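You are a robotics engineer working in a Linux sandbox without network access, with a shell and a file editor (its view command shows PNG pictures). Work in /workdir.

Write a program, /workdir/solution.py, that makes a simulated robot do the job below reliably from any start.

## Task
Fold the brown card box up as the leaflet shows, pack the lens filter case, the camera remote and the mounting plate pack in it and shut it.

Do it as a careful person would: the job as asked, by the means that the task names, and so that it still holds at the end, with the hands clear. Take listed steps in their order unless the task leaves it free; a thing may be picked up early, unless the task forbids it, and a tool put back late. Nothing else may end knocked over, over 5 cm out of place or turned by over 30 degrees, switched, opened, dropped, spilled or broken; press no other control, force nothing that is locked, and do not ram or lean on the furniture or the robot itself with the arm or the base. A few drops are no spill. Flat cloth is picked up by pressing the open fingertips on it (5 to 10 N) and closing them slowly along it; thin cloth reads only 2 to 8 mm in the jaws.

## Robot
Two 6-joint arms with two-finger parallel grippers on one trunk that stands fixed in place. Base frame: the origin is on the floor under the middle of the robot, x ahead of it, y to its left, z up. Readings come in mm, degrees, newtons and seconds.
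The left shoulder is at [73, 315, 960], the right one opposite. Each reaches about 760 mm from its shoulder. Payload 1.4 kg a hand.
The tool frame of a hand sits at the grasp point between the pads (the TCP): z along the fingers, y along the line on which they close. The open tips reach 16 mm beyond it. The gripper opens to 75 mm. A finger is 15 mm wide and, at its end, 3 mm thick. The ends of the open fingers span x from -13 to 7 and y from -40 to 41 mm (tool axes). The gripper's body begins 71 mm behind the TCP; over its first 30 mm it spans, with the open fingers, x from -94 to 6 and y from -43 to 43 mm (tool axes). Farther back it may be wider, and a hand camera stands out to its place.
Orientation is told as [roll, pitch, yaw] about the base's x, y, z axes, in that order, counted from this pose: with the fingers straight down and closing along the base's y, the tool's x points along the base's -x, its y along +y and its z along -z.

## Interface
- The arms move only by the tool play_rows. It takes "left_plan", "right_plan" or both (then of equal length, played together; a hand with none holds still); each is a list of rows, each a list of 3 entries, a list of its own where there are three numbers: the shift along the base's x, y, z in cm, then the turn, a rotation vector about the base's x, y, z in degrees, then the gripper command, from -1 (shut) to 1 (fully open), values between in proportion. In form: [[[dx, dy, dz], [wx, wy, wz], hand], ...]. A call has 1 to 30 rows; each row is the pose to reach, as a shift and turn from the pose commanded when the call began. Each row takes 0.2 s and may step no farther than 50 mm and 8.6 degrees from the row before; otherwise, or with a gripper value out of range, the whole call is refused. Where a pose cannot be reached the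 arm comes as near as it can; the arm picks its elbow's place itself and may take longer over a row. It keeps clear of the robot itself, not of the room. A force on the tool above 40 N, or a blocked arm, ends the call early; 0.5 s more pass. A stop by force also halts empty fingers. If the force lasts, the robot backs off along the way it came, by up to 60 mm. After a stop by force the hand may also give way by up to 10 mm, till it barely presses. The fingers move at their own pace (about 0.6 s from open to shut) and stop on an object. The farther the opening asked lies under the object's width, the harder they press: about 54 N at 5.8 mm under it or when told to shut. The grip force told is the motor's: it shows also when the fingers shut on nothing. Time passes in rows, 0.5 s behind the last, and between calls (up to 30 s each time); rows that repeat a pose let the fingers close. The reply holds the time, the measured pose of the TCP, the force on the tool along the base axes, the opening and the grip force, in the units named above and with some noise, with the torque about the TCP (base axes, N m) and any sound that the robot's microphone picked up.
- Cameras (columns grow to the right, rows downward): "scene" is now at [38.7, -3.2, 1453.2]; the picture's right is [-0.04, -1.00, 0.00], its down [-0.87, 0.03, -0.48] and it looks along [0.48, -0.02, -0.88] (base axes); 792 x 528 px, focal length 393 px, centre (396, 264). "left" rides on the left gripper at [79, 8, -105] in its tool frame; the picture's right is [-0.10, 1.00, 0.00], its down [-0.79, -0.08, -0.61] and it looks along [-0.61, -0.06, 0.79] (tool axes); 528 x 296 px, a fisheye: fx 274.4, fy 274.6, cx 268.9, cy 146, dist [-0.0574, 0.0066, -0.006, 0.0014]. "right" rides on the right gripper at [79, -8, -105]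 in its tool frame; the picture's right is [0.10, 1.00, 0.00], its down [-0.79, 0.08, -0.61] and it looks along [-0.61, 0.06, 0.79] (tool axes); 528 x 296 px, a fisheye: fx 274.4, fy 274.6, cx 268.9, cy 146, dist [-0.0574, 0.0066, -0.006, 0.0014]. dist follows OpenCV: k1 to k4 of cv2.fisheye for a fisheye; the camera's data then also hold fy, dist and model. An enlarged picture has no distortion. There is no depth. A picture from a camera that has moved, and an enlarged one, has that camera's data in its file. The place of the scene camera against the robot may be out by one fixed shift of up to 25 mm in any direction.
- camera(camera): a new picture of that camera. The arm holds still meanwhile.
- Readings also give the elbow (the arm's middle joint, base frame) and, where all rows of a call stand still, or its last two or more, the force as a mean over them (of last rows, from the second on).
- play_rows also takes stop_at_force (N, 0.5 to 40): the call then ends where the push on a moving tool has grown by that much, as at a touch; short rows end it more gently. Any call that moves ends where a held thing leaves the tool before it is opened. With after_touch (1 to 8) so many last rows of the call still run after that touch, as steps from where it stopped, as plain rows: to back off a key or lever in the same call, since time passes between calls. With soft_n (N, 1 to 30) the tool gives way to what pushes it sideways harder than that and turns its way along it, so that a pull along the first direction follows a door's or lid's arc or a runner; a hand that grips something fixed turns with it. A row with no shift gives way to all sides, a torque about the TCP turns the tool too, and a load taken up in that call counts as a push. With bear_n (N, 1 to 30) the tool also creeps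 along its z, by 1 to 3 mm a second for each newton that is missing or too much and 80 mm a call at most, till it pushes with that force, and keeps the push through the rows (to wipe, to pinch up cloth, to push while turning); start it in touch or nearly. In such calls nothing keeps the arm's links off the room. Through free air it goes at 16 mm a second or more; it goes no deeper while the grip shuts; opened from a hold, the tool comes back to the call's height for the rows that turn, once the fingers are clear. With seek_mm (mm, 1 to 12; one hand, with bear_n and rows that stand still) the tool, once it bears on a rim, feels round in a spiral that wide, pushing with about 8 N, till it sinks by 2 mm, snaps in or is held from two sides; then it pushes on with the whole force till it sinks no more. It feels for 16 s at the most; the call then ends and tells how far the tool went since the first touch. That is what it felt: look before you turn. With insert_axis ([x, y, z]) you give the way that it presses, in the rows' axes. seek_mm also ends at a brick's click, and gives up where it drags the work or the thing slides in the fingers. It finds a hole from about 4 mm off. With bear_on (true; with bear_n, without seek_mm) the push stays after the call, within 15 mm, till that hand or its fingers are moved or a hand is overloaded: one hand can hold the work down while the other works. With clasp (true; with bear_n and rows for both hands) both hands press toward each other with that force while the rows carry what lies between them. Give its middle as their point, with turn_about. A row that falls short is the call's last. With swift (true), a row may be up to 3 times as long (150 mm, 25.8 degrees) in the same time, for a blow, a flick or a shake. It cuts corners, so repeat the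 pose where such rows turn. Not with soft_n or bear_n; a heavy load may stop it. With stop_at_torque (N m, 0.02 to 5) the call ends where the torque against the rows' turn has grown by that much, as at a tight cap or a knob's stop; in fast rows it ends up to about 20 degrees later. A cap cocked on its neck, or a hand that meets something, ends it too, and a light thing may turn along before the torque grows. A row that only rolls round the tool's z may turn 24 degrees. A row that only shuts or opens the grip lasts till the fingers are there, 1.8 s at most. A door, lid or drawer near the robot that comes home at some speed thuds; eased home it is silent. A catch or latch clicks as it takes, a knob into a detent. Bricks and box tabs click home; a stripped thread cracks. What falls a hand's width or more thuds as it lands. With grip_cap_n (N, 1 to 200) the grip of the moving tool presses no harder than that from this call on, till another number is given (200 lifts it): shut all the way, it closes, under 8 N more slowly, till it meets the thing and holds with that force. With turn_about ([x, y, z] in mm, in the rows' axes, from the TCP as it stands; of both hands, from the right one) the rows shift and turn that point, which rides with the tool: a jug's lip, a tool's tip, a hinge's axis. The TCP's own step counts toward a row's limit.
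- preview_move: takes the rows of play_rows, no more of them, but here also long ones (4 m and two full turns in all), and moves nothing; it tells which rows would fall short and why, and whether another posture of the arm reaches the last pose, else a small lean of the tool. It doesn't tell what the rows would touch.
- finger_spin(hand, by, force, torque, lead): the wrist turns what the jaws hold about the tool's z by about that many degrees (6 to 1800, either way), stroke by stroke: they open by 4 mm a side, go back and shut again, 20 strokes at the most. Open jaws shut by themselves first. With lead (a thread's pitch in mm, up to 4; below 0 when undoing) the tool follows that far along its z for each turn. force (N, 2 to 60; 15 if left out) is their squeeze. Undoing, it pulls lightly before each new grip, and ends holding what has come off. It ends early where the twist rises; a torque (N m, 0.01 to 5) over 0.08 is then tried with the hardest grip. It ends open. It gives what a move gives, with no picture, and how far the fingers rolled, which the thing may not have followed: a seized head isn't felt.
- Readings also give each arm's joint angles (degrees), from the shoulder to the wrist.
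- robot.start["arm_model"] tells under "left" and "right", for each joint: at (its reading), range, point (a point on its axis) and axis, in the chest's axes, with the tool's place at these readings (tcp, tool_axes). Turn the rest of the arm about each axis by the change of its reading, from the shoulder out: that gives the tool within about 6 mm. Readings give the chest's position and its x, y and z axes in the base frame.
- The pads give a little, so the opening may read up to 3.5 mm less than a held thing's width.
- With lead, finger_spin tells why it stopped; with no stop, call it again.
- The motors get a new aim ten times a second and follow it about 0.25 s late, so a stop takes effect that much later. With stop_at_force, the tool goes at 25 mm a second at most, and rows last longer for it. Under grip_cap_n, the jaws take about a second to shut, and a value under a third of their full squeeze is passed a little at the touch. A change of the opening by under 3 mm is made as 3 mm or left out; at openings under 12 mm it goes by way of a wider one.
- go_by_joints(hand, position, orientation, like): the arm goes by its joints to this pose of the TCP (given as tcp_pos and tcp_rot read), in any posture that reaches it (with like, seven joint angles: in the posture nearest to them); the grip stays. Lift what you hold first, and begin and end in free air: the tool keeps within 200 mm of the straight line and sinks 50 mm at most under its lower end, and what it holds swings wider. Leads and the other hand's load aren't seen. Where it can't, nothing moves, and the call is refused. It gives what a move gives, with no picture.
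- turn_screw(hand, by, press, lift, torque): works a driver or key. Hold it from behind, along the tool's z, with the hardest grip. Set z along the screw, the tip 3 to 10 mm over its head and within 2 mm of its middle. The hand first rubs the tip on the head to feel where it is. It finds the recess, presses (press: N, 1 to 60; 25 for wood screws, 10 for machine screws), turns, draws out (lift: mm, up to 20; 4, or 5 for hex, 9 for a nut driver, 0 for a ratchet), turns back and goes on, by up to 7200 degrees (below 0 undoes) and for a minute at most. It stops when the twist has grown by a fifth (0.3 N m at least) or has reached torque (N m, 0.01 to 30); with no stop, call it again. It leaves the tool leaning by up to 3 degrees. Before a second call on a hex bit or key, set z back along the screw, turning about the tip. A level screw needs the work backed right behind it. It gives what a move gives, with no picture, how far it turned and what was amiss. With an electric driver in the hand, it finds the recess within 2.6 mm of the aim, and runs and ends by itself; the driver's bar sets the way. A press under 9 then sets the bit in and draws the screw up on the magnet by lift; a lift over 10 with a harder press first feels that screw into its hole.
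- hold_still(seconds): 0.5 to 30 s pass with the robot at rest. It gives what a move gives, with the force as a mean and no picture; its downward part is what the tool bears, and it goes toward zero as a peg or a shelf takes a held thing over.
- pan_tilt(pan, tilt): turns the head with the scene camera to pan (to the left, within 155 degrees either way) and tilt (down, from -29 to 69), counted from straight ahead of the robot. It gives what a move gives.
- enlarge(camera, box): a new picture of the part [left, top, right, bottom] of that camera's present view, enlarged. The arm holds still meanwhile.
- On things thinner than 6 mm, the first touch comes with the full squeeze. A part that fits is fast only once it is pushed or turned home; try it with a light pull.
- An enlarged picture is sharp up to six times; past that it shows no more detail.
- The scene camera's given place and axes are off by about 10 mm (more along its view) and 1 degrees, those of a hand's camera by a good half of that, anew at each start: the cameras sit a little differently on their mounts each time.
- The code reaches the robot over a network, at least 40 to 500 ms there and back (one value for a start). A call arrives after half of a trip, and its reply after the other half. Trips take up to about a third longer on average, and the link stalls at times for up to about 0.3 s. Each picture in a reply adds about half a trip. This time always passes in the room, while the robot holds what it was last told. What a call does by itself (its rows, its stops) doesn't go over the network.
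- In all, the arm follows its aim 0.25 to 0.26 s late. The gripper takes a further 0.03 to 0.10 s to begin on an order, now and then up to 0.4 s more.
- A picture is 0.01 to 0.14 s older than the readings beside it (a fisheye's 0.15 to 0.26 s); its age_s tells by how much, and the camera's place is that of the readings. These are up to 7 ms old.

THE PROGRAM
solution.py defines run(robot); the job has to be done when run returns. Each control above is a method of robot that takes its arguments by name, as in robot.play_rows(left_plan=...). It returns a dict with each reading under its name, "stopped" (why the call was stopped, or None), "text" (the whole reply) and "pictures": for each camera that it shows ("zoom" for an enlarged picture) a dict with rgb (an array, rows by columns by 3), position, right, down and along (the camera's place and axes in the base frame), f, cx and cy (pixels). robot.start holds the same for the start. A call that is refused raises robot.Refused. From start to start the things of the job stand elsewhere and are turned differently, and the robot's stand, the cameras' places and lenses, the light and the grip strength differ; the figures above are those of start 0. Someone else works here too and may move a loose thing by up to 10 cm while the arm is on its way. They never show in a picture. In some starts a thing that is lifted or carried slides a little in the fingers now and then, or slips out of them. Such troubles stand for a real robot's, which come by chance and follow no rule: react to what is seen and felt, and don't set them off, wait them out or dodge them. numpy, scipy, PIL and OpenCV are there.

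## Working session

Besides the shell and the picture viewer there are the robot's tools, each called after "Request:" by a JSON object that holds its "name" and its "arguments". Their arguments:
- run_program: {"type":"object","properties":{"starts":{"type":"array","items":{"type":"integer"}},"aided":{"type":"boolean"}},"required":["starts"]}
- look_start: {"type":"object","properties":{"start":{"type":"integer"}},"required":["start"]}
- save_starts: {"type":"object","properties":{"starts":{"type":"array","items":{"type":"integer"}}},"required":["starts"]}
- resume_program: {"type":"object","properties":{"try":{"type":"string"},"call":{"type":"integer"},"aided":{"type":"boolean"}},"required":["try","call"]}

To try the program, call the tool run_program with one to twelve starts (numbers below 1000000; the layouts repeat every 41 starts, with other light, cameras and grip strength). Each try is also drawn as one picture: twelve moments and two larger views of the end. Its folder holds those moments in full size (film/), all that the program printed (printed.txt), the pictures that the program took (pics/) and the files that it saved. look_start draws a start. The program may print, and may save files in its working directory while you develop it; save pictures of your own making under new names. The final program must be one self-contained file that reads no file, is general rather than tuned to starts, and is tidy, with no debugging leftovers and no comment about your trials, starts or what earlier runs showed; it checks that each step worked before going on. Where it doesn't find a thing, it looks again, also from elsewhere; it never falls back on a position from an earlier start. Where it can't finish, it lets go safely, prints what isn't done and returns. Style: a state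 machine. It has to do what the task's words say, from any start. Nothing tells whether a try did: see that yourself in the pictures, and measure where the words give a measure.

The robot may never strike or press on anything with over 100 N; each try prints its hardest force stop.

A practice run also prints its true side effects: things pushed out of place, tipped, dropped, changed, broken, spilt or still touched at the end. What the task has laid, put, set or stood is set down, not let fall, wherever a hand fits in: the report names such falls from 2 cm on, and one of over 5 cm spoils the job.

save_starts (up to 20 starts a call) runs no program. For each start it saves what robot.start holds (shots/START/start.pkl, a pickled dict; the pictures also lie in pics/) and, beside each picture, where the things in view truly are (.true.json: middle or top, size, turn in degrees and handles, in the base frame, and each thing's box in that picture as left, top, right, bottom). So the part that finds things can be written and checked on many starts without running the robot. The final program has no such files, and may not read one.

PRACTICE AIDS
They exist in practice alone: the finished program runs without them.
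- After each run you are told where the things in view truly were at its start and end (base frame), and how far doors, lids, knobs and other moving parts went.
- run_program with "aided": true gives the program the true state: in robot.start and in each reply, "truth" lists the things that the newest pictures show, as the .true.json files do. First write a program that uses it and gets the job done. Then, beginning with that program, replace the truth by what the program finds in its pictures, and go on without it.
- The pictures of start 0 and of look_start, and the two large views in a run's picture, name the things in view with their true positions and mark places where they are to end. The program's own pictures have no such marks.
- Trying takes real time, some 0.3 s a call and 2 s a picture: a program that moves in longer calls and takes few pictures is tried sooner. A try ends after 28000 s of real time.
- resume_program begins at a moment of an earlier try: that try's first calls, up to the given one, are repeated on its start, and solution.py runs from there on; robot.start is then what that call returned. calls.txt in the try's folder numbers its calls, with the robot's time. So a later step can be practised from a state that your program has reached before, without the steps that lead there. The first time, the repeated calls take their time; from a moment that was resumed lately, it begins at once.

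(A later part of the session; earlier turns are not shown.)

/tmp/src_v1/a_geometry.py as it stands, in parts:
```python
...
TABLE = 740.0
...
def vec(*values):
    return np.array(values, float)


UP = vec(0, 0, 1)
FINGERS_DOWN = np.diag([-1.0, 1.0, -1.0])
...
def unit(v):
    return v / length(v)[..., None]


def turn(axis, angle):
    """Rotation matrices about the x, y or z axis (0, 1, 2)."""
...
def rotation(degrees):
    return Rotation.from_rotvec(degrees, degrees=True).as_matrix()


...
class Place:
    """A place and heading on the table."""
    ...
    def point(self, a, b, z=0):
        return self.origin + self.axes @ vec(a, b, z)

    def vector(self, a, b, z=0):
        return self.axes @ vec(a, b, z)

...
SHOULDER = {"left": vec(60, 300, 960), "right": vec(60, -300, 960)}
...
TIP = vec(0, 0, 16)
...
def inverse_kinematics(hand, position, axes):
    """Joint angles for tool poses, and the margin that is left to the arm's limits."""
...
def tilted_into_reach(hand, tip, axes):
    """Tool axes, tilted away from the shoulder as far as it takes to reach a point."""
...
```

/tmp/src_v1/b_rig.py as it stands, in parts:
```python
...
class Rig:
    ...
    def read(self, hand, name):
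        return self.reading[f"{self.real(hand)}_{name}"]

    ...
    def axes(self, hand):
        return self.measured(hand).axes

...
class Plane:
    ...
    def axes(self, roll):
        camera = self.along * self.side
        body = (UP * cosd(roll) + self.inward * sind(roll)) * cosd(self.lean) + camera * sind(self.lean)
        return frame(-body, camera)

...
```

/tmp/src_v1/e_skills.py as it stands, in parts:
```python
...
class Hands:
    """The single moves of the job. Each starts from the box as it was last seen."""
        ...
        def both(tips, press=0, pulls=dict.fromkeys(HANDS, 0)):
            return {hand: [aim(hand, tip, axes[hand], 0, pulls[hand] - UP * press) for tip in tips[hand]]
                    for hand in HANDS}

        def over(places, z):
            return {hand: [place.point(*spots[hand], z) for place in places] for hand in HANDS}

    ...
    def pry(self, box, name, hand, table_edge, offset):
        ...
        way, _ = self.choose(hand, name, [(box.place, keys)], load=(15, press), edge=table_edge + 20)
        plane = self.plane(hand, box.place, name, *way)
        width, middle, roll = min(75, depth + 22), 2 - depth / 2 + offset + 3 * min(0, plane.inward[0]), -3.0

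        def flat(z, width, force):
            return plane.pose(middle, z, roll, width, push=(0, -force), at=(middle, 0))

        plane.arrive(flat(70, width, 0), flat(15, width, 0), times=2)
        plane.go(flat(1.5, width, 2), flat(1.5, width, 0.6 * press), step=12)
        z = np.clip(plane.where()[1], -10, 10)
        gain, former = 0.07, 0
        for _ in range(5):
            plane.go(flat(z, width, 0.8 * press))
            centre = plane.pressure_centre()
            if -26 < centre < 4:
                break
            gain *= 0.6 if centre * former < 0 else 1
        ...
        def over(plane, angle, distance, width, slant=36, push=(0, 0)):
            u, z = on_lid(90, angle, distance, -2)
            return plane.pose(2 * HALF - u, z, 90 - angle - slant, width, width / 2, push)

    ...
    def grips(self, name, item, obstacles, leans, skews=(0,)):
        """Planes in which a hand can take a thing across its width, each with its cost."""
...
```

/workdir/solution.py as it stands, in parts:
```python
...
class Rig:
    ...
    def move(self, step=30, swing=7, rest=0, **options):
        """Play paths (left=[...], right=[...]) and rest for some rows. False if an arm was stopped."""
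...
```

```bash
cd /workdir && grep -H 'passed its limit' runs/099_*/log.txt runs/10[01]_*/log.txt | while IFS= read l; do d=$(dirname ${l%%:*}); n=$(echo "$l" | sed -E 's/.*! ([0-9]+) .*/\1/'); echo "$(basename $d) $(grep -E "^$n " $d/trace.txt | cut -c1-130) || $(awk -v n=$n '$1+0>=n && $2 ~ /^[a-z_]+$/ && $2!="items" {print $2,$3,$4; exit}' $d/log.txt)"; done; grep -h '  ! ' runs/099_*/log.txt runs/10[01]_*/log.txt | grep -v 'click, click' | sed -E 's/^ +! [0-9]+ //; s/[0-9.]+/N/g' | cut -c1-150 | sort | uniq -c | sort -rn | head -20
```

```text
099_start24 259 pinch 1401 l out [-53.9   5. ] in [-4.9  5.6] w 49.0 roll -0.8 pc 7 sq 0 F [-0.1  0.   1.4] STOP || fold_over near left
099_start24 364 pinch 1401 l out [-52.7   1.8] in [-3.7  2.2] w 49.0 roll -0.4 pc 12 sq 2 F [-0.3  0.8  1.1] STOP || pry inner left
099_start27 414 pry 1355 r out [-64.2   1.4] in [10.7  5.1] w 75.0 roll -2.8 pc -42 sq 0 F [-0.2 -0.1  2.2] STOP || fold_over near wing
099_start29 605 pick 1725 r out [-34.2   1.8] in [36.   2.4] w 70.2 roll -0.6 pc -33 sq 0 F [ 0.8 -0.6  0.9] STOP || put mounting plate
100_start36 549 pry 1379 r out [-65.4  -3.4] in [3.9 1.9] w 69.5 roll -4.4 pc 64 sq 3 F [-1.8 -0.6  4.9] STOP || fold_over near wing
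100_start46 661 pick 1739 r out [-37.8   1. ] in [32.3  0.6] w 70.1 roll 0.3 pc 17 sq 0 F [ 0.5 -0.2  0.4] STOP || put mounting plate
100_start49 476 pinch 1415 r out [-42.7   6.3] in [-1.7  7.4] w 41.0 roll -1.5 pc 15 sq 1 F [0.7 0.6 1.2] STOP || fold_over near wing
100_start52 366 pry 1369 r out [-62.    1.3] in [11.3  4.7] w 73.4 roll -2.7 pc -35 sq 0 F [0.  0.3 1.9] STOP || fold_over near wing
100_start54 640 pick 1739 l out [-39.9  -0. ] in [35.1 -0.2] w 75.0 roll 0.2 pc 24 sq 0 F [-1.  -0.2  1.2] STOP || put lens filter
101_start42 167 pry 1374 l out [-67.3   2.1] in [7.2 5.7] w 74.6 roll -2.8 pc -52 sq 0 F [ 1.1 -0.1  1.2] STOP || pry near left
101_start47 253 pinch 1420 l out [-54.2   5. ] in [-4.   5.2] w 50.2 roll -0.3 pc 13 sq 1 F [-2.1  1.1  2.3] STOP || pry near left
101_start48 451 pry 1374 r out [-62.7   0.2] in [9.7 3.6] w 72.5 roll -2.7 pc -16 sq 0 F [ 0.1 -0.3  2.3] STOP || pry near wing
101_start53 309 pinch 1420 l out [-43.   12.8] in [-14.1  13.4] w 28.9 roll -1.1 pc 35 sq 4 F [-0.8  0.8  1.5] STOP || pry inner left
101_start56 667 put 1768 l out [-15.8  35.4] in [12.5 18.1] w 33.3 roll 31.3 pc 8 sq 27 F [1.8 0.6 1.4] STOP || pick camera remote
101_start57 192 pry 1374 l out [-68.2   4.2] in [6.6 7.8] w 74.9 roll -2.8 pc -46 sq 0 F [-1.  -0.5  2.7] STOP || fold_over near left
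101_start57 211 pinch 1420 l out [-57.1   7.8] in [-1.3  8.9] w 55.8 roll -1.1 pc -13 sq 0 F [0.1 0.3 0. ] STOP || pry near left
101_start58 404 pry 1384 r out [-64.2   1.1] in [4.8 4. ] w 69.1 roll -2.4 pc 56 sq 3 F [-1.4 -0.9  3.9] STOP || pry near wing
101_start58 405 pry 1394 r out [-63.8   1.8] in [-2.2  4.2] w 61.6 roll -2.3 pc 44 sq 2 F [ 0.  -0.1  2.3] STOP || pry near wing
101_start60 809 pick 1744 r out [-34.9   4.8] in [35.5  4.9] w 70.4 roll -0.1 pc -45 sq 0 F [0.2 1.1 3.3] STOP || put mounting plate
     61 move stopped in row N (left hand): the held thing left the tool
     10 move stopped in row N (right hand): the held thing left the tool
     10 move stopped in row N (left hand): the force on the tool passed its limit at N N (the readings are from after the stop)
      9 move stopped in row N (right hand): the force on the tool passed its limit at N N (the readings are from after the stop)
      6 move the left forearm leant on something, up to N N
      2 wait fold_over the left forearm leant on something, up to N N
      2 move the right forearm leant on something, up to N N
      2 move left hand out of reach, row N (row N: the arm would meet the robot's body; short by N mm and N degrees)
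      1 wait fold_over the right forearm leant on something, up to N N
      1 move unhold right hand out of reach, row N (row N: the arm can't take that pose from this posture; short by N mm and N degrees)
      1 move stopped in row N (left hand): the arm was blocked (hand on something outside)
      1 move left hand out of reach, row N (row N: joint N at its end (N is at the shoulder); short by N mm and N degrees)
      1 move carry left hand out of reach, row N (row N: the arm can't take that pose from this posture; short by N mm and N degrees)
```

```bash
cd /workdir && sed -n 1,135p src/e_skills.py; sed -n 186,207p src/e_skills.py; grep -n "def pick" -A75 src/e_skills.py
```

```text
# ---------------------------------------------------------------------------------------------
# Folding
# ---------------------------------------------------------------------------------------------

LEANS = (0, 10, -10, 20, -20, 30, -30)
IN_REACH = 32


def easiest(options, costs):
    index = int(np.argmin(costs))
    return options[index], float(costs[index])


class Hands:
    """The single moves of the job. Each starts from the box as it was last seen."""

    def __init__(self, rig):
        self.rig = rig
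        self.failed_grips = []

    def plane(self, hand, place, name, shift=0, side=1, lean=0):
        _, point, inward, _ = PANELS[name]
        inward = place.vector(*inward)
        return Plane(self.rig, hand, place.point(*point) + np.cross(UP, inward) * shift, inward, side, lean)

    def choose(self, hand, name, stages, leans=LEANS, play=None, load=None, edge=0):
        """The easiest way (shift, side, lean) for a hand to work at a crease, and its cost.

        Stages pair places of the box with fingertip poses (u, z, roll) that are needed there.
        A load (u, force) is pressed down in the last of these. The panel's rim, where the hand
        meets it, should lie beyond the x of an edge.
        """
        ways = [(shift * side, side, lean) for shift in np.linspace(*(play or PLAY[name]), 5)
                for side in (1, -1) for lean in leans]
        costs = np.zeros(len(ways))
        for place, keys in stages:
            planes = [self.plane(hand, place, name, *way) for way in ways]
            tips, axes = map(np.array, zip(*(plane.keys(keys) for plane in planes)))
            costs = np.maximum(costs, strain(hand, tips, axes))
        if load:
            force = 4 * planes[0].inward - load[1] * UP
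            at = np.array([plane.point(load[0], 0) for plane in planes])
            costs += np.maximum(0, sag(hand, tips[:, -1], axes[:, -1], force, at) - 15)
        costs += [3 * max(0, edge - plane.point(-DEPTH[name], 0)[0]) for plane in planes]
        return easiest(ways, costs + [abs(shift) / 50 + 0.15 * abs(lean) for shift, _, lean in ways])

    def pressing_axes(self, hand, tips, bodies, along, strict=3):
        """Tool axes for shut fingers on the card, with the hand's width along a direction."""
        options = [(frame(-body, turn(2, yaw) @ along), strict * abs(sind(yaw)) + 3 * index)
                   for index, body in enumerate(bodies) for yaw in range(0, 360, 15)]
        axes = np.array([[option] * len(tips) for option, _ in options])
        costs = strain(hand, np.array(tips), axes) + [extra for _, extra in options]
        return easiest(options, costs)[0][0]

    def drag(self, start, goal, table_edge):
        """Slide the flat blank under two fingertips."""
        spots = {}
        for hand, b in zip(HANDS, (110, -200)):
            short = max(table_edge + 35, 290) - min(place.point(0, b)[0] for place in (start, goal))
            spots[hand] = (np.clip(short, -20, 70), b)
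        axes = {}
        for hand, out in zip(HANDS, (1, -1)):
            tips = [place.point(*spots[hand], z) for place in (start, goal) for z in (3, 70)]
            bodies = [vec(-back, 0.35 * out, 1) for back in (0, 0.25, 0.5)]
            axes[hand] = self.pressing_axes(hand, tips, bodies, vec(0, out, 0))

        def both(tips, press=0, pulls=dict.fromkeys(HANDS, 0)):
            return {hand: [aim(hand, tip, axes[hand], 0, pulls[hand] - UP * press) for tip in tips[hand]]
                    for hand in HANDS}

        def over(places, z):
            return {hand: [place.point(*spots[hand], z) for place in places] for hand in HANDS}

        for hand, poses in both(over([start], 60)).items():
            self.rig.travel(hand, poses[0])
        self.rig.move(**both(over([start], 14)), rest=1, grip_cap_n=200)
        self.rig.move(**both(over([start], 1), 5), step=10)
        ways = {hand: goal.point(*spot) - start.point(*spot) for hand, spot in spots.items()}
        headings = {hand: way / max(length(way), 15) for hand, way in ways.items()}
        ends = {hand: self.rig.tip(hand) + ways[hand] + 8 * headings[hand] for hand in HANDS}
        pulls = {hand: 3.5 * headings[hand] for hand in HANDS}
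        places = [start.towards(goal, share) for share in (0.25, 0.5, 0.75, 1)]
        for _ in range(4):
            self.rig.move(**both(over(places, 1), 5, pulls), step=15, rest=1)
            short = {hand: (ends[hand] - self.rig.tip(hand)) * (1, 1, 0) for hand in HANDS}
            if max(map(length, short.values())) < 6:
                break
            places = [goal]
            pulls = {hand: pulls[hand] + short[hand] / max(6, length(short[hand]) / 2) for hand in HANDS}
        tips = {hand: self.rig.tip(hand) for hand in HANDS}
        self.rig.move(**both({hand: [tips[hand]] for hand in HANDS}, 3))
        self.rig.move(**both({hand: [tips[hand] + UP * z for z in (10, 20, 80)] for hand in HANDS}))

    def carry(self, box, goal):
        """Slide the box by a side that stands."""
        options = []
        for name in SIDES:
            angle = box.angles[name]
            if angle > 60:
                keys = [(*(vec(0, 1.5) + r * ray(angle)), angle - 90) for r in (37, 100)]
                for hand in HANDS:
                    way, cost = self.choose(hand, name, [(box.place, keys), (goal, keys)], play=(-35, 35))
                    options.append((cost, hand, name, way))
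        _, hand, name, way = min(options)
        angle = box.angles[name]

        def pose(place, height, width):
            return self.plane(hand, place, name, *way).pose(*(vec(0, 1.5) + height * ray(angle)), angle - 90, width)

        self.rig.travel(hand, pose(box.place, 100, 40))
        self.rig.move(**{hand: [pose(box.place, 80, 40), pose(box.place, 37, 40)]}, rest=1)
        self.rig.move(**{hand: [jaws(0)]}, rest=1, grip_cap_n=200)
        path = [pose(box.place.towards(goal, share), 37, 0) for share in np.linspace(0, 1, 7)[1:]]
        self.rig.move(**{hand: path}, step=20, swing=5, rest=1)
        self.rig.settle(hand, path[-1])
        self.rig.move(**{hand: [jaws(30), pose(goal, 100, 30)]})

    def hold(self, hand, place, a, b, press, lean=(0, 0), pull=0):
        """Pin the card to the table with shut fingers, the hand leaning by angles along a and b."""
        tip = place.point(a, b, CARD)
        body = place.vector(*np.tan(np.radians(lean)), 1)
        axes = self.pressing_axes(hand, [tip], [body], place.vector(1, 0), 25)
        self.rig.travel(hand, aim(hand, tip + 100 * UP, axes))
        self.rig.move(**{hand: [aim(hand, tip + 75 * UP, axes, 0), aim(hand, tip + 15 * UP, axes, 0)]},
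                      rest=1, grip_cap_n=200)
        self.rig.move(**{hand: [aim(hand, tip, axes, 0, -2 * UP),
                                aim(hand, tip, axes, 0, place.vector(0, pull, -press))]}, step=12)
        return hand, tip, axes

    def unhold(self, hold):
        hand, tip, axes = hold
        lifts = 10 * UP, 50 * UP - 65 * axes[:, 2]
        self.rig.move(**{hand: [aim(hand, tip + lift, axes, 0) for lift in lifts]}, step=20)
            plane.go(*[plane.pose(middle, 1.5, 0, width, push=(0, -force), at=(middle, 0)) for force in (2, 5)],
                     step=12)
            plane.bias = plane.bias + UP * np.clip(plane.where()[1] - 1.5, -8, 8)
        touch = bite / np.tan(np.radians(min(angle, 85)))
        poses = []
        for width, lead in [(w, w + 5) for w in np.arange(touch + 4, 12, -5)] + [(0, 10), (0, 5), (0, 0)]:
            now = max(angle, atand(bite, lead))
            u = min(lead, touch) / 2 - depth * cosd(now)
            poses.append(plane.pose(u, 1.5 + depth * sind(now) - bite, 0, width, push=(0, -4), at=(u / 2, 0)))
        plane.go(*poses, rest=1)
        if 1 < plane.width() < 8:
            return True
        plane.go(jaws(40), plane.pose(0, 100, 0, 40))
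        return False

    @staticmethod
    def crease_under(plane):
        """Where the pinched panel's crease is (u), and how far above it the fingertips are."""
        u, z = plane.where()
        radius = (z - 1.5) / cosd(plane.roll())
        return u - radius * sind(plane.roll()), radius

514:    def pick(self, plane, name):
515-        """Go down round a thing until the fingertips feel the table, and take it."""
516-        width = min(75, ITEMS[name][0] + 26)
517-        plane.go(plane.pose(0, 34, 0, width), rest=1)
518-        plane.bias = self.rig.settle(plane.hand, plane.pose(0, 34, 0, width))
519-        plane.go(plane.pose(0, 14, 0, width), *[plane.pose(0, 0, 0, width, push=(0, -force)) for force in (2, 6)],
520-                 step=14)
521-        floor = plane.where()[1]
522-        if floor < 11:
523-            plane.go(plane.pose(0, floor + 2, 0, width), plane.pose(0, floor + 2, 0, 0), rest=5, grip_cap_n=30)
524-            if self.holds(plane.hand, name):
525-                plane.bias = plane.bias + UP * floor
526-                return True
527-        plane.go(jaws(width), plane.pose(0, 80, 0, width))
528-        self.failed_grips.append(plane)
529-        return False
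530-
531-    def holds(self, hand, name):
532-        return abs(self.rig.width(hand) - ITEMS[name][0] + 1.5) < 5 and self.rig.squeeze(hand) > 5
533-
534-    def put(self, source, target, name, height):
535-        """Carry the held thing at a height from one plane's origin to another's and set it down."""
536-        hand, width = source.hand, ITEMS[name][0] + 9
537-        target.bias = UP * source.bias[2]
538-        path = [source.pose(0, 25, 0, 0)]
539-        for share in np.linspace(0, 1, 6):
540-            path.append(self.aloft(source, target, share, height))
541-        path.append(target.pose(0, min(height, 75), 0, 0))
542-        for poses in (path[:2], path[2:]):
543-            source.go(*poses, rest=1)
544-            if not self.holds(hand, name):
545-                return False
546-        lead = self.rig.settle(hand, path[-1])
547-        target.bias = target.bias + lead * (1, 1, 0)
548-        target.go(target.pose(0, 14, 0, 0), step=15)
549-        target.go(target.pose(0, 1, 0, 0, push=(0, -4)), step=6, rest=1)
550-        z = target.where()[1] - source.bias[2] + lead[2]
551-        target.go(target.pose(0, min(z, 20), 0, 0), jaws(width), rest=3)
552-        target.go(target.pose(0, 85, 0, width), step=20)
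553-        return True
554-
555-    @staticmethod
556-    def aloft(source, target, share, height):
557-        """A pose on the way between two planes, turning the way that the wrist allows."""
558-        ends = [plane.pose(0, height, 0, 0) for plane in (source, target)]
559-        low = [plane.pose(0, 60, 0, 0) for plane in (source, target)]
560-        joints = [inverse_kinematics(source.hand, pose.position, pose.axes)[0] for pose in low]
561-        axes = forward_kinematics(source.hand, joints[0] + share * (joints[1] - joints[0]))[3]
562-        tips = [pose.position + pose.axes @ TIP for pose in ends]
563-        tip = tips[0] + share * (tips[1] - tips[0])
564-        return aim(source.hand, tip, tilted_into_reach(source.hand, tip, axes), 0)
565-
566-    def raking_way(self, item, shift, starts):
567-        """The easiest way (plane, roll, start) to slide a thing. The first spot to start from is the best."""
568-        options = [(Plane(self.rig, hand, item.origin, unit(shift), side), roll, start)
569-                   for start in starts for hand in HANDS for side in (1, -1) for roll in (20, 35, 42, 50, 57)]
570-        costs = []
571-        for plane, roll, start in options:
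572-            keys = (start - 8, 8, roll), (start, 70, roll), (start + length(shift), 8, roll)
573-            costs.append(strain(plane.hand, *plane.keys(keys)) + 0.2 * roll + 12 * starts.index(start))
574-        return easiest(options, costs)[0]
575-
576-    def rake(self, plane, roll, start, distance):
577-        """Press shut fingers on a thing that the jaws cannot take, or hook them over its edge, and slide it."""
578-        plane.go(plane.pose(start, 42, roll, 0), rest=2)
579-        plane.bias = self.rig.settle(plane.hand, plane.pose(start, 42, roll, 0))
580-        plane.go(plane.pose(start, ITEM_HEIGHT - 5, roll, 0, push=(0, -3)), step=8, rest=1)
581-        z = plane.where()[1]
582-        plane.go(plane.pose(start + distance, z, roll, 0, push=(1.5, -3)), step=12, rest=1)
583-        self.rig.lift(plane.hand, 70)
```

```bash
cd /workdir && grep -n "    def move" -A62 src/b_rig.py; grep -B3 -A3 -E '^167 ' runs/101_start42/trace.txt | cut -c1-130;  grep -B2 -A3 -E '^253 ' runs/101_start47/trace.txt | cut -c1-130; grep -B2 -A3 -E '^809 ' runs/101_start60/trace.txt | cut -c1-130; grep -B3 -A3 -E '^667 ' runs/101_start56/trace.txt | cut -c1-130
```

```text
185:    def move(self, step=30, swing=7, rest=0, **options):
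186-        """Play paths (left=[...], right=[...]) and rest for some rows. False if an arm was stopped."""
187-        paths = {hand: [] for hand in HANDS if hand in options}
188-        for hand, path in paths.items():
189-            former = self.command(hand)
190-            for pose in options.pop(hand):
191-                former = pose.after(former)
192-                path.append(self.arms[hand].told(former))
193-        rows = self.feasible(self.rows(paths, step, swing))
194-        rows += rows[-1:] * rest
195-        while rows:
196-            batch, rows = rows[:30], rows[30:]
197-            plans = {f"{self.real(hand)}_plan": [self.encode(hand, row[hand]) for row in batch] for hand in paths}
198-            text = self.call("play_rows", **plans, **options)["text"]
199-            stop = re.search(r"(stopped in|as far as the arm can:) row (\d+)", text)
200-            done = min(int(stop.group(2)), len(batch)) if stop else len(batch)
201-            if not stop:
202-                self.sent.update(batch[-1])
203-            elif stop.group(1) == "stopped in":
204-                self.sent.update({hand: self.told(hand, batch[done - 1][hand].width) for hand in paths})
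205-            else:
206-                reached = ([self.sent] + batch)[done - 1]
207-                self.sent.update({hand: jaws(batch[done - 1][hand].width).after(reached[hand]) for hand in paths})
208-            if "left the tool" in text:
209-                rows = self.feasible(batch[done - 1:] + rows)
210-            elif stop:
211-                return False
212-        return True
213-
214-    def settle(self, hand, pose, times=1):
215-        """Take out the arm's droop at a pose in free air, and tell how far the command now leads."""
216-        for _ in range(times):
217-            error = pose.position - self.position(hand)
218-            if length(error) < 1.5:
219-                break
220-            command = self.command(hand)
221-            self.move(**{hand: [Pose(command.position + error, pose.axes @ self.axes(hand).T @ command.axes)]})
222-        return self.command(hand).position - pose.position
223-
224-    def lift(self, hand, height, width=None):
225-        self.move(**{hand: [self.measured(hand, self.sent[hand].width).raised(height, width)]}, step=25)
226-
227-
228-class Plane:
229-    """A hand at work in the upright plane across a crease.
230-
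231-    u runs inward from the crease and z up from the table. Roll tips the hand's body inward. Side
232-    tells at which end of the crease the hand's camera is, and lean tips the hand that way.
233-    """
234-
235-    def __init__(self, rig, hand, origin, inward, side=1, lean=0):
236-        self.rig, self.hand, self.origin, self.inward = rig, hand, origin, inward
237-        self.side, self.lean = side, lean
238-        self.along = np.cross(UP, inward)
239-        self.bias = vec(0, 0, 0)
240-        self.level = 0.0
241-
242-    def point(self, u, z):
243-        return self.origin + self.inward * u + UP * z
244-
245-    def axes(self, roll):
246-        camera = self.along * self.side
247-        body = (UP * cosd(roll) + self.inward * sind(roll)) * cosd(self.lean) + camera * sind(self.lean)
144 put 1776 r out [-26.7   2.9] in [26.7  2.8] w 53.4 roll 0.1 pc 1 sq 0 F [-0.   0.7  0. ] 
145 put 1777 r out [-26.6  78.6] in [26.8 78.5] w 53.4 roll 0.1 pc 23 sq 0 F [ 0.2  0.6 -0.9] 
164 arrive 526 l out [-61.9  15. ] in [12.6 19.4] w 74.6 roll -3.4 pc -3 sq 0 F [-0.2 -0.1  0.3] 
167 pry 1374 l out [-67.3   2.1] in [7.2 5.7] w 74.6 roll -2.8 pc -52 sq 0 F [ 1.1 -0.1  1.2] STOP
168 pry 1378 l out [-69.4   0.7] in [5.  3.6] w 74.5 roll -2.2 pc -36 sq 0 F [ 1.8 -0.  11.4] 
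169 pry 1378 l out [-69.3   0.4] in [5.2 1.9] w 74.5 roll -1.2 pc 25 sq 0 F [-2.3  0.4 13.8] 
170 pry 1378 l out [-69.2   0.2] in [5.3 2.3] w 74.5 roll -1.6 pc -19 sq 0 F [ 1.8 -0.9 18. ] 
251 arrive 526 l out [-68.   14.9] in [ 7.  15.2] w 75.0 roll -0.2 pc -2 sq 0 F [0.  0.3 1.5] 
252 pinch 1411 l out [-70.6   1.8] in [4.2 2.1] w 74.8 roll -0.3 pc 34 sq 0 F [-3.8  3.6 13.7] 
253 pinch 1420 l out [-54.2   5. ] in [-4.   5.2] w 50.2 roll -0.3 pc 13 sq 1 F [-2.1  1.1  2.3] STOP
254 pinch 1423 l out [-22.5  97.3] in [17.6 97. ] w 40.1 roll 0.4 pc 2 sq 0 F [-0.6  0.5 -1.4] 
261 arrive 526 l out [-63.7  15.4] in [11.2 19.5] w 75.0 roll -3.1 pc -11 sq 0 F [0.  0.3 0.4] 
264 pry 1374 l out [-68.   -1.3] in [6.7 1.6] w 74.8 roll -2.2 pc -32 sq 0 F [ 1.1 -0.  11.3] 
805 reach_for 1737 r out [-36.1  61. ] in [34.3 61.1] w 70.4 roll -0.1 pc 4 sq 0 F [ 0.  -0.1 -0.2] 
807 pick 1742 r out [-35.8  33.5] in [34.6 33.7] w 70.4 roll -0.2 pc 4 sq 0 F [-0.6  2.8 -0.7] 
809 pick 1744 r out [-34.9   4.8] in [35.5  4.9] w 70.4 roll -0.1 pc -45 sq 0 F [0.2 1.1 3.3] STOP
810 pick 1748 r out [-21.6   5.6] in [22.   5.6] w 43.6 roll 0.0 pc -3 sq 28 F [-0.4 -0.6 -1. ] 
811 put 1768 r out [-21.8 227.4] in [ 21.8 227.4] w 43.6 roll 0.0 pc 11 sq 28 F [-0.5 -0.3 -1.4] 
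812 put 1768 r out [470.6  86. ] in [511.8  85.9] w 43.6 roll 0.1 pc 7 sq 28 F [-0.8  0.4  0.9] 
663 pick 1742 l out [-31.4  36.3] in [29.1 36.2] w 60.5 roll 0.1 pc 2 sq 0 F [-3.8 -3.  -0.5] 
665 pick 1744 l out [-25.9  -3.6] in [34.3 -2.8] w 60.2 roll -0.7 pc -31 sq 0 F [2.6 0.7 6.3] 
666 pick 1748 l out [-16.5  -1.4] in [16.8 -1.6] w 33.3 roll 0.3 pc 15 sq 26 F [-1.3 -1.2  1.3] 
667 put 1768 l out [-15.8  35.4] in [12.5 18.1] w 33.3 roll 31.3 pc 8 sq 27 F [1.8 0.6 1.4] STOP
668 put 1768 l out [260.3  22.5] in [242.6  22.7] w 33.3 roll -0.3 pc -5 sq 27 F [-0.8 -0.4 -1.3] 
670 put 1773 l out [-17.5  10.5] in [15.8 10.3] w 33.3 roll 0.3 pc 3 sq 26 F [ 0.3 -0.9 -0.2] 
671 put 1774 l out [-17.3   0.5] in [16.   0.3] w 33.3 roll 0.2 pc 7 sq 26 F [ 0.1 -0.   5.8] 
```

```bash
cd /workdir && awk '($1+0>=640 && $1+0<=700) || ($1=="!" && $2>=640 && $2<=700)' runs/101_start56/log.txt | cut -c1-200; grep -E '^6[67][0-9] ' runs/101_start56/trace.txt | cut -c1-130; grep -n "def tilted_into_reach" -A22 src/*.py; grep -n "def strain" -A16 src/*.py;  grep -n "def grips" -A34 src/e_skills.py; grep -n "def reach_for" -A10 src/e_skills.py
```

```text
    644 (421,127,-2)  | true nf:90 ff:90
    647 items case (467,103,-1) 
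    647 items remote (625,331,163) | true (627,327,161) z0 tilt0
    650 hover remote (622,324,161) | true (627,327,161) z0 tilt0
650 pick camera remote -> False
    656 (419,127,-1)  | true nf:90 ff:90
    659 items remote (625,331,162) | true (627,327,161) z0 tilt0
662 pick camera remote -> True
  ! 667 move stopped in row 9 (left hand): the force on the tool passed its limit at 40 N (the readings are from after the stop)
666 put camera remote 30 -> True
    675 (419,127,-1)  | true nf:90 ff:90
    678 items remote (335,314,273) 
681 pick camera remote -> True
685 put camera remote 85 -> True
    695 (419,127,-1)  | true nf:90 ff:90
    698 items remote (394,157,268) 
661 reach_for 1737 l out [-30.3  60.9] in [30.2 61.2] w 60.5 roll -0.2 pc -5 sq 0 F [0.6 0.1 0. ] 
663 pick 1742 l out [-31.4  36.3] in [29.1 36.2] w 60.5 roll 0.1 pc 2 sq 0 F [-3.8 -3.  -0.5] 
665 pick 1744 l out [-25.9  -3.6] in [34.3 -2.8] w 60.2 roll -0.7 pc -31 sq 0 F [2.6 0.7 6.3] 
666 pick 1748 l out [-16.5  -1.4] in [16.8 -1.6] w 33.3 roll 0.3 pc 15 sq 26 F [-1.3 -1.2  1.3] 
667 put 1768 l out [-15.8  35.4] in [12.5 18.1] w 33.3 roll 31.3 pc 8 sq 27 F [1.8 0.6 1.4] STOP
668 put 1768 l out [260.3  22.5] in [242.6  22.7] w 33.3 roll -0.3 pc -5 sq 27 F [-0.8 -0.4 -1.3] 
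670 put 1773 l out [-17.5  10.5] in [15.8 10.3] w 33.3 roll 0.3 pc 3 sq 26 F [ 0.3 -0.9 -0.2] 
671 put 1774 l out [-17.3   0.5] in [16.   0.3] w 33.3 roll 0.2 pc 7 sq 26 F [ 0.1 -0.   5.8] 
672 put 1776 l out [-22.6   1.8] in [20.8  1.7] w 43.4 roll 0.2 pc 0 sq 0 F [-0.4  0.1 -0.5] 
673 put 1777 l out [-21.6  77.2] in [21.8 77.1] w 43.4 roll 0.1 pc -1 sq 0 F [-0.3  0.5 -1. ] 
src/a_geometry.py:207:def tilted_into_reach(hand, tip, axes):
src/a_geometry.py-208-    """Tool axes, tilted away from the shoulder as far as it takes to reach a point."""
src/a_geometry.py-209-    across = np.cross(unit((tip - SHOULDER[hand]) * (1, 1, 0)), UP)
src/a_geometry.py-210-    for tilt in range(0, 50, 5):
src/a_geometry.py-211-        tilted = rotation(across * tilt) @ axes
src/a_geometry.py-212-        if inverse_kinematics(hand, tip - tilted @ TIP, tilted)[1] > 6:
src/a_geometry.py-213-            break
src/a_geometry.py-214-    return tilted
src/a_geometry.py-215-
src/a_geometry.py-216-
src/a_geometry.py-217-def clearance(tips, axes):
src/a_geometry.py-218-    """How far hands stay from the platform that carries the arms."""
src/a_geometry.py-219-    centres = tips[..., None, :] + HAND_BALLS[0] @ np.swapaxes(axes, -1, -2)
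src/a_geometry.py-220-    return (length(centres - np.clip(centres, *PLATFORM)) - HAND_BALLS[1]).min(-1)
src/a_geometry.py-221-
src/a_geometry.py-222-
src/a_geometry.py-223-def strain(hand, tips, axes):
src/a_geometry.py-224-    """A cost for rows of fingertip poses: nearness to the limits, and friction felt at the tool."""
src/a_geometry.py-225-    position = tips - axes @ TIP
src/a_geometry.py-226-    joints, margin = inverse_kinematics(hand, position, axes)
src/a_geometry.py-227-    margin = np.minimum(margin, clearance(tips, axes) - 10)
src/a_geometry.py-228-    places, directions, tool, _ = forward_kinematics(hand, joints)
src/a_geometry.py-229-    levers = np.cross(directions, tool[..., None, :] - places) / 1000
src/a_geometry.py:223:def strain(hand, tips, axes):
src/a_geometry.py-224-    """A cost for rows of fingertip poses: nearness to the limits, and friction felt at the tool."""
src/a_geometry.py-225-    position = tips - axes @ TIP
src/a_geometry.py-226-    joints, margin = inverse_kinematics(hand, position, axes)
src/a_geometry.py-227-    margin = np.minimum(margin, clearance(tips, axes) - 10)
src/a_geometry.py-228-    places, directions, tool, _ = forward_kinematics(hand, joints)
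src/a_geometry.py-229-    levers = np.cross(directions, tool[..., None, :] - places) / 1000
src/a_geometry.py-230-    jacobian = np.concatenate([levers, directions], axis=-1) + 1e-6 * np.eye(6)
src/a_geometry.py-231-    friction = length(abs(np.linalg.inv(jacobian)[..., :3, :]) @ JOINT_FRICTION).max(-1)
src/a_geometry.py-232-    margin = margin.min(-1)
src/a_geometry.py-233-    return np.minimum(friction, 30) + 0.3 * np.maximum(0, 20 - margin) + 5 * np.maximum(0, 3 - margin)
src/a_geometry.py-234-
src/a_geometry.py-235-
src/a_geometry.py-236-def sag(hand, tip, axes, force, at):
src/a_geometry.py-237-    """How far the command has to lie from a pose for that force, in degrees or their like."""
src/a_geometry.py-238-    position = tip - axes @ TIP
src/a_geometry.py-239-    commanded, commanded_axes = loaded(hand, position, axes, force, at)
486:    def grips(self, name, item, obstacles, leans, skews=(0,)):
487-        """Planes in which a hand can take a thing across its width, each with its cost."""
488-        width, depth = ITEMS[name]
489-        reach = min(75, width + 26) / 2 + 3
490-        ways = [(quarter + skew, side, lean, 0.25 * abs(skew) + 0.15 * abs(lean))
491-                for quarter in ((0, 90) if width == depth else (0,))
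492-                for skew in skews for side in (1, -1) for lean in leans]
493-        result = []
494-        for hand in HANDS:
495-            planes = [Plane(self.rig, hand, item.origin, item.vector(cosd(yaw), sind(yaw)), side, lean)
496-                      for yaw, side, lean, _ in ways]
497-            tips, axes = map(np.array, zip(*(plane.keys(((0, 2, 0), (0, 40, 0), (0, 80, 0))) for plane in planes)))
498-            outline = np.vstack([grid((7, -20), (-reach, reach), [0]), HAND_BODY])
499-            points = tips[:, :1] + outline @ np.swapaxes(axes[:, 0], -1, -2)
500-            costs = strain(hand, tips, axes) + [way[-1] for way in ways] + 2 * obstacles(points).max(-1)
501-            for failed in self.failed_grips:
502-                if failed.hand == hand and length(failed.origin - item.origin) < 20:
503-                    costs += 10 * (angle_between(axes[:, 0], failed.axes(0)) < 15)
504-            result += zip(planes, costs)
505-        return sorted(result, key=lambda grip: grip[1])
506-
507-    def reach_for(self, plane, name, roll=0):
508-        """Hover where the hand's camera sees the thing ahead of the open fingers."""
509-        back = plane.along * plane.side * 20
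510-        above, ready = (plane.pose(0, z + roll / 4, roll, min(75, ITEMS[name][0] + 26)) for z in (90, 60))
511-        self.rig.travel(plane.hand, above)
512-        plane.go(Pose(ready.position + back, ready.axes, ready.width), rest=2, grip_cap_n=200)
513-
514-    def pick(self, plane, name):
515-        """Go down round a thing until the fingertips feel the table, and take it."""
516-        width = min(75, ITEMS[name][0] + 26)
517-        plane.go(plane.pose(0, 34, 0, width), rest=1)
518-        plane.bias = self.rig.settle(plane.hand, plane.pose(0, 34, 0, width))
519-        plane.go(plane.pose(0, 14, 0, width), *[plane.pose(0, 0, 0, width, push=(0, -force)) for force in (2, 6)],
520-                 step=14)
507:    def reach_for(self, plane, name, roll=0):
508-        """Hover where the hand's camera sees the thing ahead of the open fingers."""
509-        back = plane.along * plane.side * 20
510-        above, ready = (plane.pose(0, z + roll / 4, roll, min(75, ITEMS[name][0] + 26)) for z in (90, 60))
511-        self.rig.travel(plane.hand, above)
512-        plane.go(Pose(ready.position + back, ready.axes, ready.width), rest=2, grip_cap_n=200)
513-
514-    def pick(self, plane, name):
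515-        """Go down round a thing until the fingertips feel the table, and take it."""
516-        width = min(75, ITEMS[name][0] + 26)
517-        plane.go(plane.pose(0, 34, 0, width), rest=1)
```

```bash
cd /workdir && grep -n "tilted_into_reach" src/*.py; grep -n "def inverse_kinematics" -A34 src/a_geometry.py; cat > /tmp/t.py <<'E'
exec(open('/workdir/tools/d.py').read())
class R: pass
h=Hands(R); item=Place(625,331,162); name='camera remote'
for k in range(2):
    plane,cost=h.grips(name,item,lambda p:np.zeros(p.shape[:-1]),(0,10,-10,20,-20,30,38,44),(0,12,-12,24,-24))[0]
    print(plane.hand,plane.side,plane.lean,cost); 
    for z in (30,60,85):
        tip=plane.point(0,z); axes=plane.axes(0); across=np.cross(unit((tip-SHOULDER['left'])*(1,1,0)),UP)
        print(z,[round(float(inverse_kinematics('left',tip-(t:=rotation(across*a)@axes)@TIP,t)[1]),1) for a in range(0,50,5)], inverse_kinematics('left',tip-axes@TIP,axes)[0])
    h.failed_grips.append(plane)
E
python3 /tmp/t.py
```

```text
src/a_geometry.py:207:def tilted_into_reach(hand, tip, axes):
src/d_vision.py:551:                self.rig.travel(hand, aim(hand, tip, tilted_into_reach(hand, tip, turn(2, side * yaw) @ FINGERS_DOWN)))
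src/e_skills.py:564:        return aim(source.hand, tip, tilted_into_reach(source.hand, tip, axes), 0)
139:def inverse_kinematics(hand, position, axes):
140-    """Joint angles for tool poses, and the margin that is left to the arm's limits."""
141-    wrist = position - axes @ WRIST_TO_TOOL - SHOULDER[hand]
142-    j1 = atand(wrist[..., 1], wrist[..., 0])
143-    tool = turn(2, -j1) @ axes
144-    x, z = tool[..., 0], tool[..., 2]
145-    j5 = np.degrees(np.arcsin(np.clip(z[..., 1], -1, 1)))
146-    pitch = atand(-z[..., 2], z[..., 0])
147-    unrolled = -turn(1, pitch)[..., 2]
148-    j6 = atand((x * np.cross(z, unrolled)).sum(-1), (x * unrolled).sum(-1))
149-    out = length(wrist[..., :2]) - 20 - 74 * cosd(pitch)
150-    rise = wrist[..., 2] + 74 * sind(pitch)
151-    upper, fore = 264.0, np.hypot(245, 60)
152-    spare = upper + fore - np.hypot(out, rise)
153-    span = np.clip(np.hypot(out, rise), 20, upper + fore - 1e-6)
154-
155-    def corner(side, opposite):
156-        return np.degrees(np.arccos((side**2 + span**2 - opposite**2) / (2 * side * span)))
157-
158-    j2 = 90 - atand(rise, out) - corner(upper, fore)
159-    forearm = atand(rise, out) - corner(fore, upper) - atand(60, 245)
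160-    j3, j4 = 90 - forearm - j2, pitch + forearm
161-    joints = np.stack([j1, j2, j3, j4, j5, j6], axis=-1)
162-    return joints, np.min([spare, 175 - j3, (WRIST_LIMITS - abs(joints[..., 3:])).min(-1)], axis=0)
163-
164-
165-def forward_kinematics(hand, joints):
166-    """The joints' places and axes, and the tool's pose."""
167-    links = ((2, 0, (20, 0, 0)), (1, 0, (0, 0, 264)), (1, -90, (245, 0, 60)),
168-             (1, 0, (74, 0, 0)), (2, 0, (0, 0, 0)), (0, 0, (0, 0, 0)))
169-    place = SHOULDER[hand] + 0 * joints[..., :3]
170-    axes, places, directions = np.eye(3), [], []
171-    for index, (axis, offset, link) in enumerate(links):
172-        axes = axes @ turn(axis, joints[..., index] + offset)
173-        places.append(place)
left 1 44 23.223313900671208
30 [54.5, 53.9, 53.2, 52.5, 51.9, 51.3, 45.8, 35.7, 25.7, 16.2] [ -4.5  56.2  73.8  19.6  33.5 -43.2]
60 [54.5, 53.9, 53.2, 52.5, 51.9, 51.3, 50.3, 40.0, 29.8, 19.9] [ -4.5  53.1  72.3  24.1  33.5 -43.2]
85 [54.5, 53.9, 53.2, 52.5, 51.9, 51.3, 50.7, 43.9, 33.6, 23.4] [ -4.5  50.9  70.3  28.3  33.5 -43.2]
left -1 -20 27.699896568447755
30 [3.2, 3.3, 3.3, 3.2, 3.1, 2.8, 2.4, 1.9, 1.2, 0.5] [ -6.5  66.6  52.2  53.   18.3 114.8]
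60 [3.2, 3.3, 3.3, 3.2, 3.1, 2.8, 2.4, 1.9, 1.2, 0.5] [ -6.5  64.2  49.9  57.7  18.3 114.8]
85 [3.2, 3.3, 3.3, 3.2, 3.1, 2.8, 2.4, 1.9, 1.2, 0.5] [ -6.5  62.9  46.8  62.1  18.3 114.8]
```

```bash
cd /workdir && python3 - <<'E'
p='src/a_geometry.py'; s=open(p).read()
old=s[s.index('    """Tool axes, tilted away from the shoulder as far as it takes'):s.index('\n\ndef clearance')]
new='''    """Tool axes, tilted away from the shoulder as far as that helps to reach a point."""
    across = np.cross(unit((tip - SHOULDER[hand]) * (1, 1, 0)), UP)
    tilts = np.arange(0, 50, 5)
    tilted = np.array([rotation(across * tilt) @ axes for tilt in tilts])
    margins = inverse_kinematics(hand, tip - tilted @ TIP, tilted)[1]
    return tilted[np.argmax(np.minimum(margins, 6) - 0.2 * tilts)]
'''
s=s.replace(old,new); open(p,'w').write(s)
p='src/e_skills.py'; s=open(p).read()
def rep(a,b):
    global s
    assert s.count(a)==1,a; s=s.replace(a,b)
rep("IN_REACH = 32\n","IN_REACH = 32\nLANDING_STEP = 7\n")
rep("self.rig.move(**both(over([start], 1), 5), step=10)","self.rig.move(**both(over([start], 1), 5), step=LANDING_STEP)")
rep("place.vector(0, pull, -press))]}, step=12)","place.vector(0, pull, -press))]}, step=LANDING_STEP)")
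rep("flat(1.5, width, 0.6 * press), step=12)","flat(1.5, width, 0.6 * press), step=LANDING_STEP)")
rep("""for force in (2, 5)],
                     step=12)""","""for force in (2, 5)],
                     step=LANDING_STEP)""")
rep("""for force in (2, 6)],
                 step=14)""","""for force in (2, 6)],
                 step=LANDING_STEP)""")
open(p,'w').write(s)
E
cat src/[a-z]_*.py > solution.py && python3 -m py_compile solution.py && diff /tmp/final_v1.py solution.py; awk 'length>120' solution.py | wc -l
cat > /tmp/t2.py <<'E'
exec(open('/workdir/tools/d.py').read())
ns={}; exec(open('/tmp/final_v1.py').read(),ns)
rng=np.random.default_rng(0); n=d=0; worse=0
for _ in range(1500):
    tip=vec(rng.uniform(280,620),rng.uniform(-100,600),TABLE+rng.uniform(30,260)); ax=turn(2,rng.uniform(-100,100))@FINGERS_DOWN
    a,b=tilted_into_reach('left',tip,ax),ns['tilted_into_reach']('left',tip,ax)
    ma,mb=(inverse_kinematics('left',tip-x@TIP,x)[1] for x in (a,b)); d+=not np.allclose(a,b); worse+= (ma<2<mb)
print('differ',d,'newly out of reach',worse)
E
python3 /tmp/t2.py
```

```text
208c208
<     """Tool axes, tilted away from the shoulder as far as it takes to reach a point."""
---
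>     """Tool axes, tilted away from the shoulder as far as that helps to reach a point."""
210,214c210,213
<     for tilt in range(0, 50, 5):
<         tilted = rotation(across * tilt) @ axes
<         if inverse_kinematics(hand, tip - tilted @ TIP, tilted)[1] > 6:
<             break
<     return tilted
---
>     tilts = np.arange(0, 50, 5)
>     tilted = np.array([rotation(across * tilt) @ axes for tilt in tilts])
>     margins = inverse_kinematics(hand, tip - tilted @ TIP, tilted)[1]
>     return tilted[np.argmax(np.minimum(margins, 6) - 0.2 * tilts)]
1233a1233
> LANDING_STEP = 7
1304c1304
<         self.rig.move(**both(over([start], 1), 5), step=10)
---
>         self.rig.move(**both(over([start], 1), 5), step=LANDING_STEP)
1354c1354
<                                 aim(hand, tip, axes, 0, place.vector(0, pull, -press))]}, step=12)
---
>                                 aim(hand, tip, axes, 0, place.vector(0, pull, -press))]}, step=LANDING_STEP)
1374c1374
<         plane.go(flat(1.5, width, 2), flat(1.5, width, 0.6 * press), step=12)
---
>         plane.go(flat(1.5, width, 2), flat(1.5, width, 0.6 * press), step=LANDING_STEP)
1412c1412
<                      step=12)
---
>                      step=LANDING_STEP)
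1745c1745
<                  step=14)
---
>                  step=LANDING_STEP)
2009c2009,2012
<         """Pry a panel off the table at one place, and fold it at another until it rests upright."""
---
>         """Pry a panel off the table at one place, and fold it at another until it rests upright.
> 
>         Flat and upright, a panel can have the same outline. One that the fingers held all the way is not flat.
>         """
2023c2026
<                 self.look(finish, **dict.fromkeys(opposite, (55, 95)) | {name: (0, 100)})
---
>                 self.look(finish, **dict.fromkeys(opposite, (55, 95)) | {name: (0 if missed else EDGE_ON, 100)})
0
differ 130 newly out of reach 0
```

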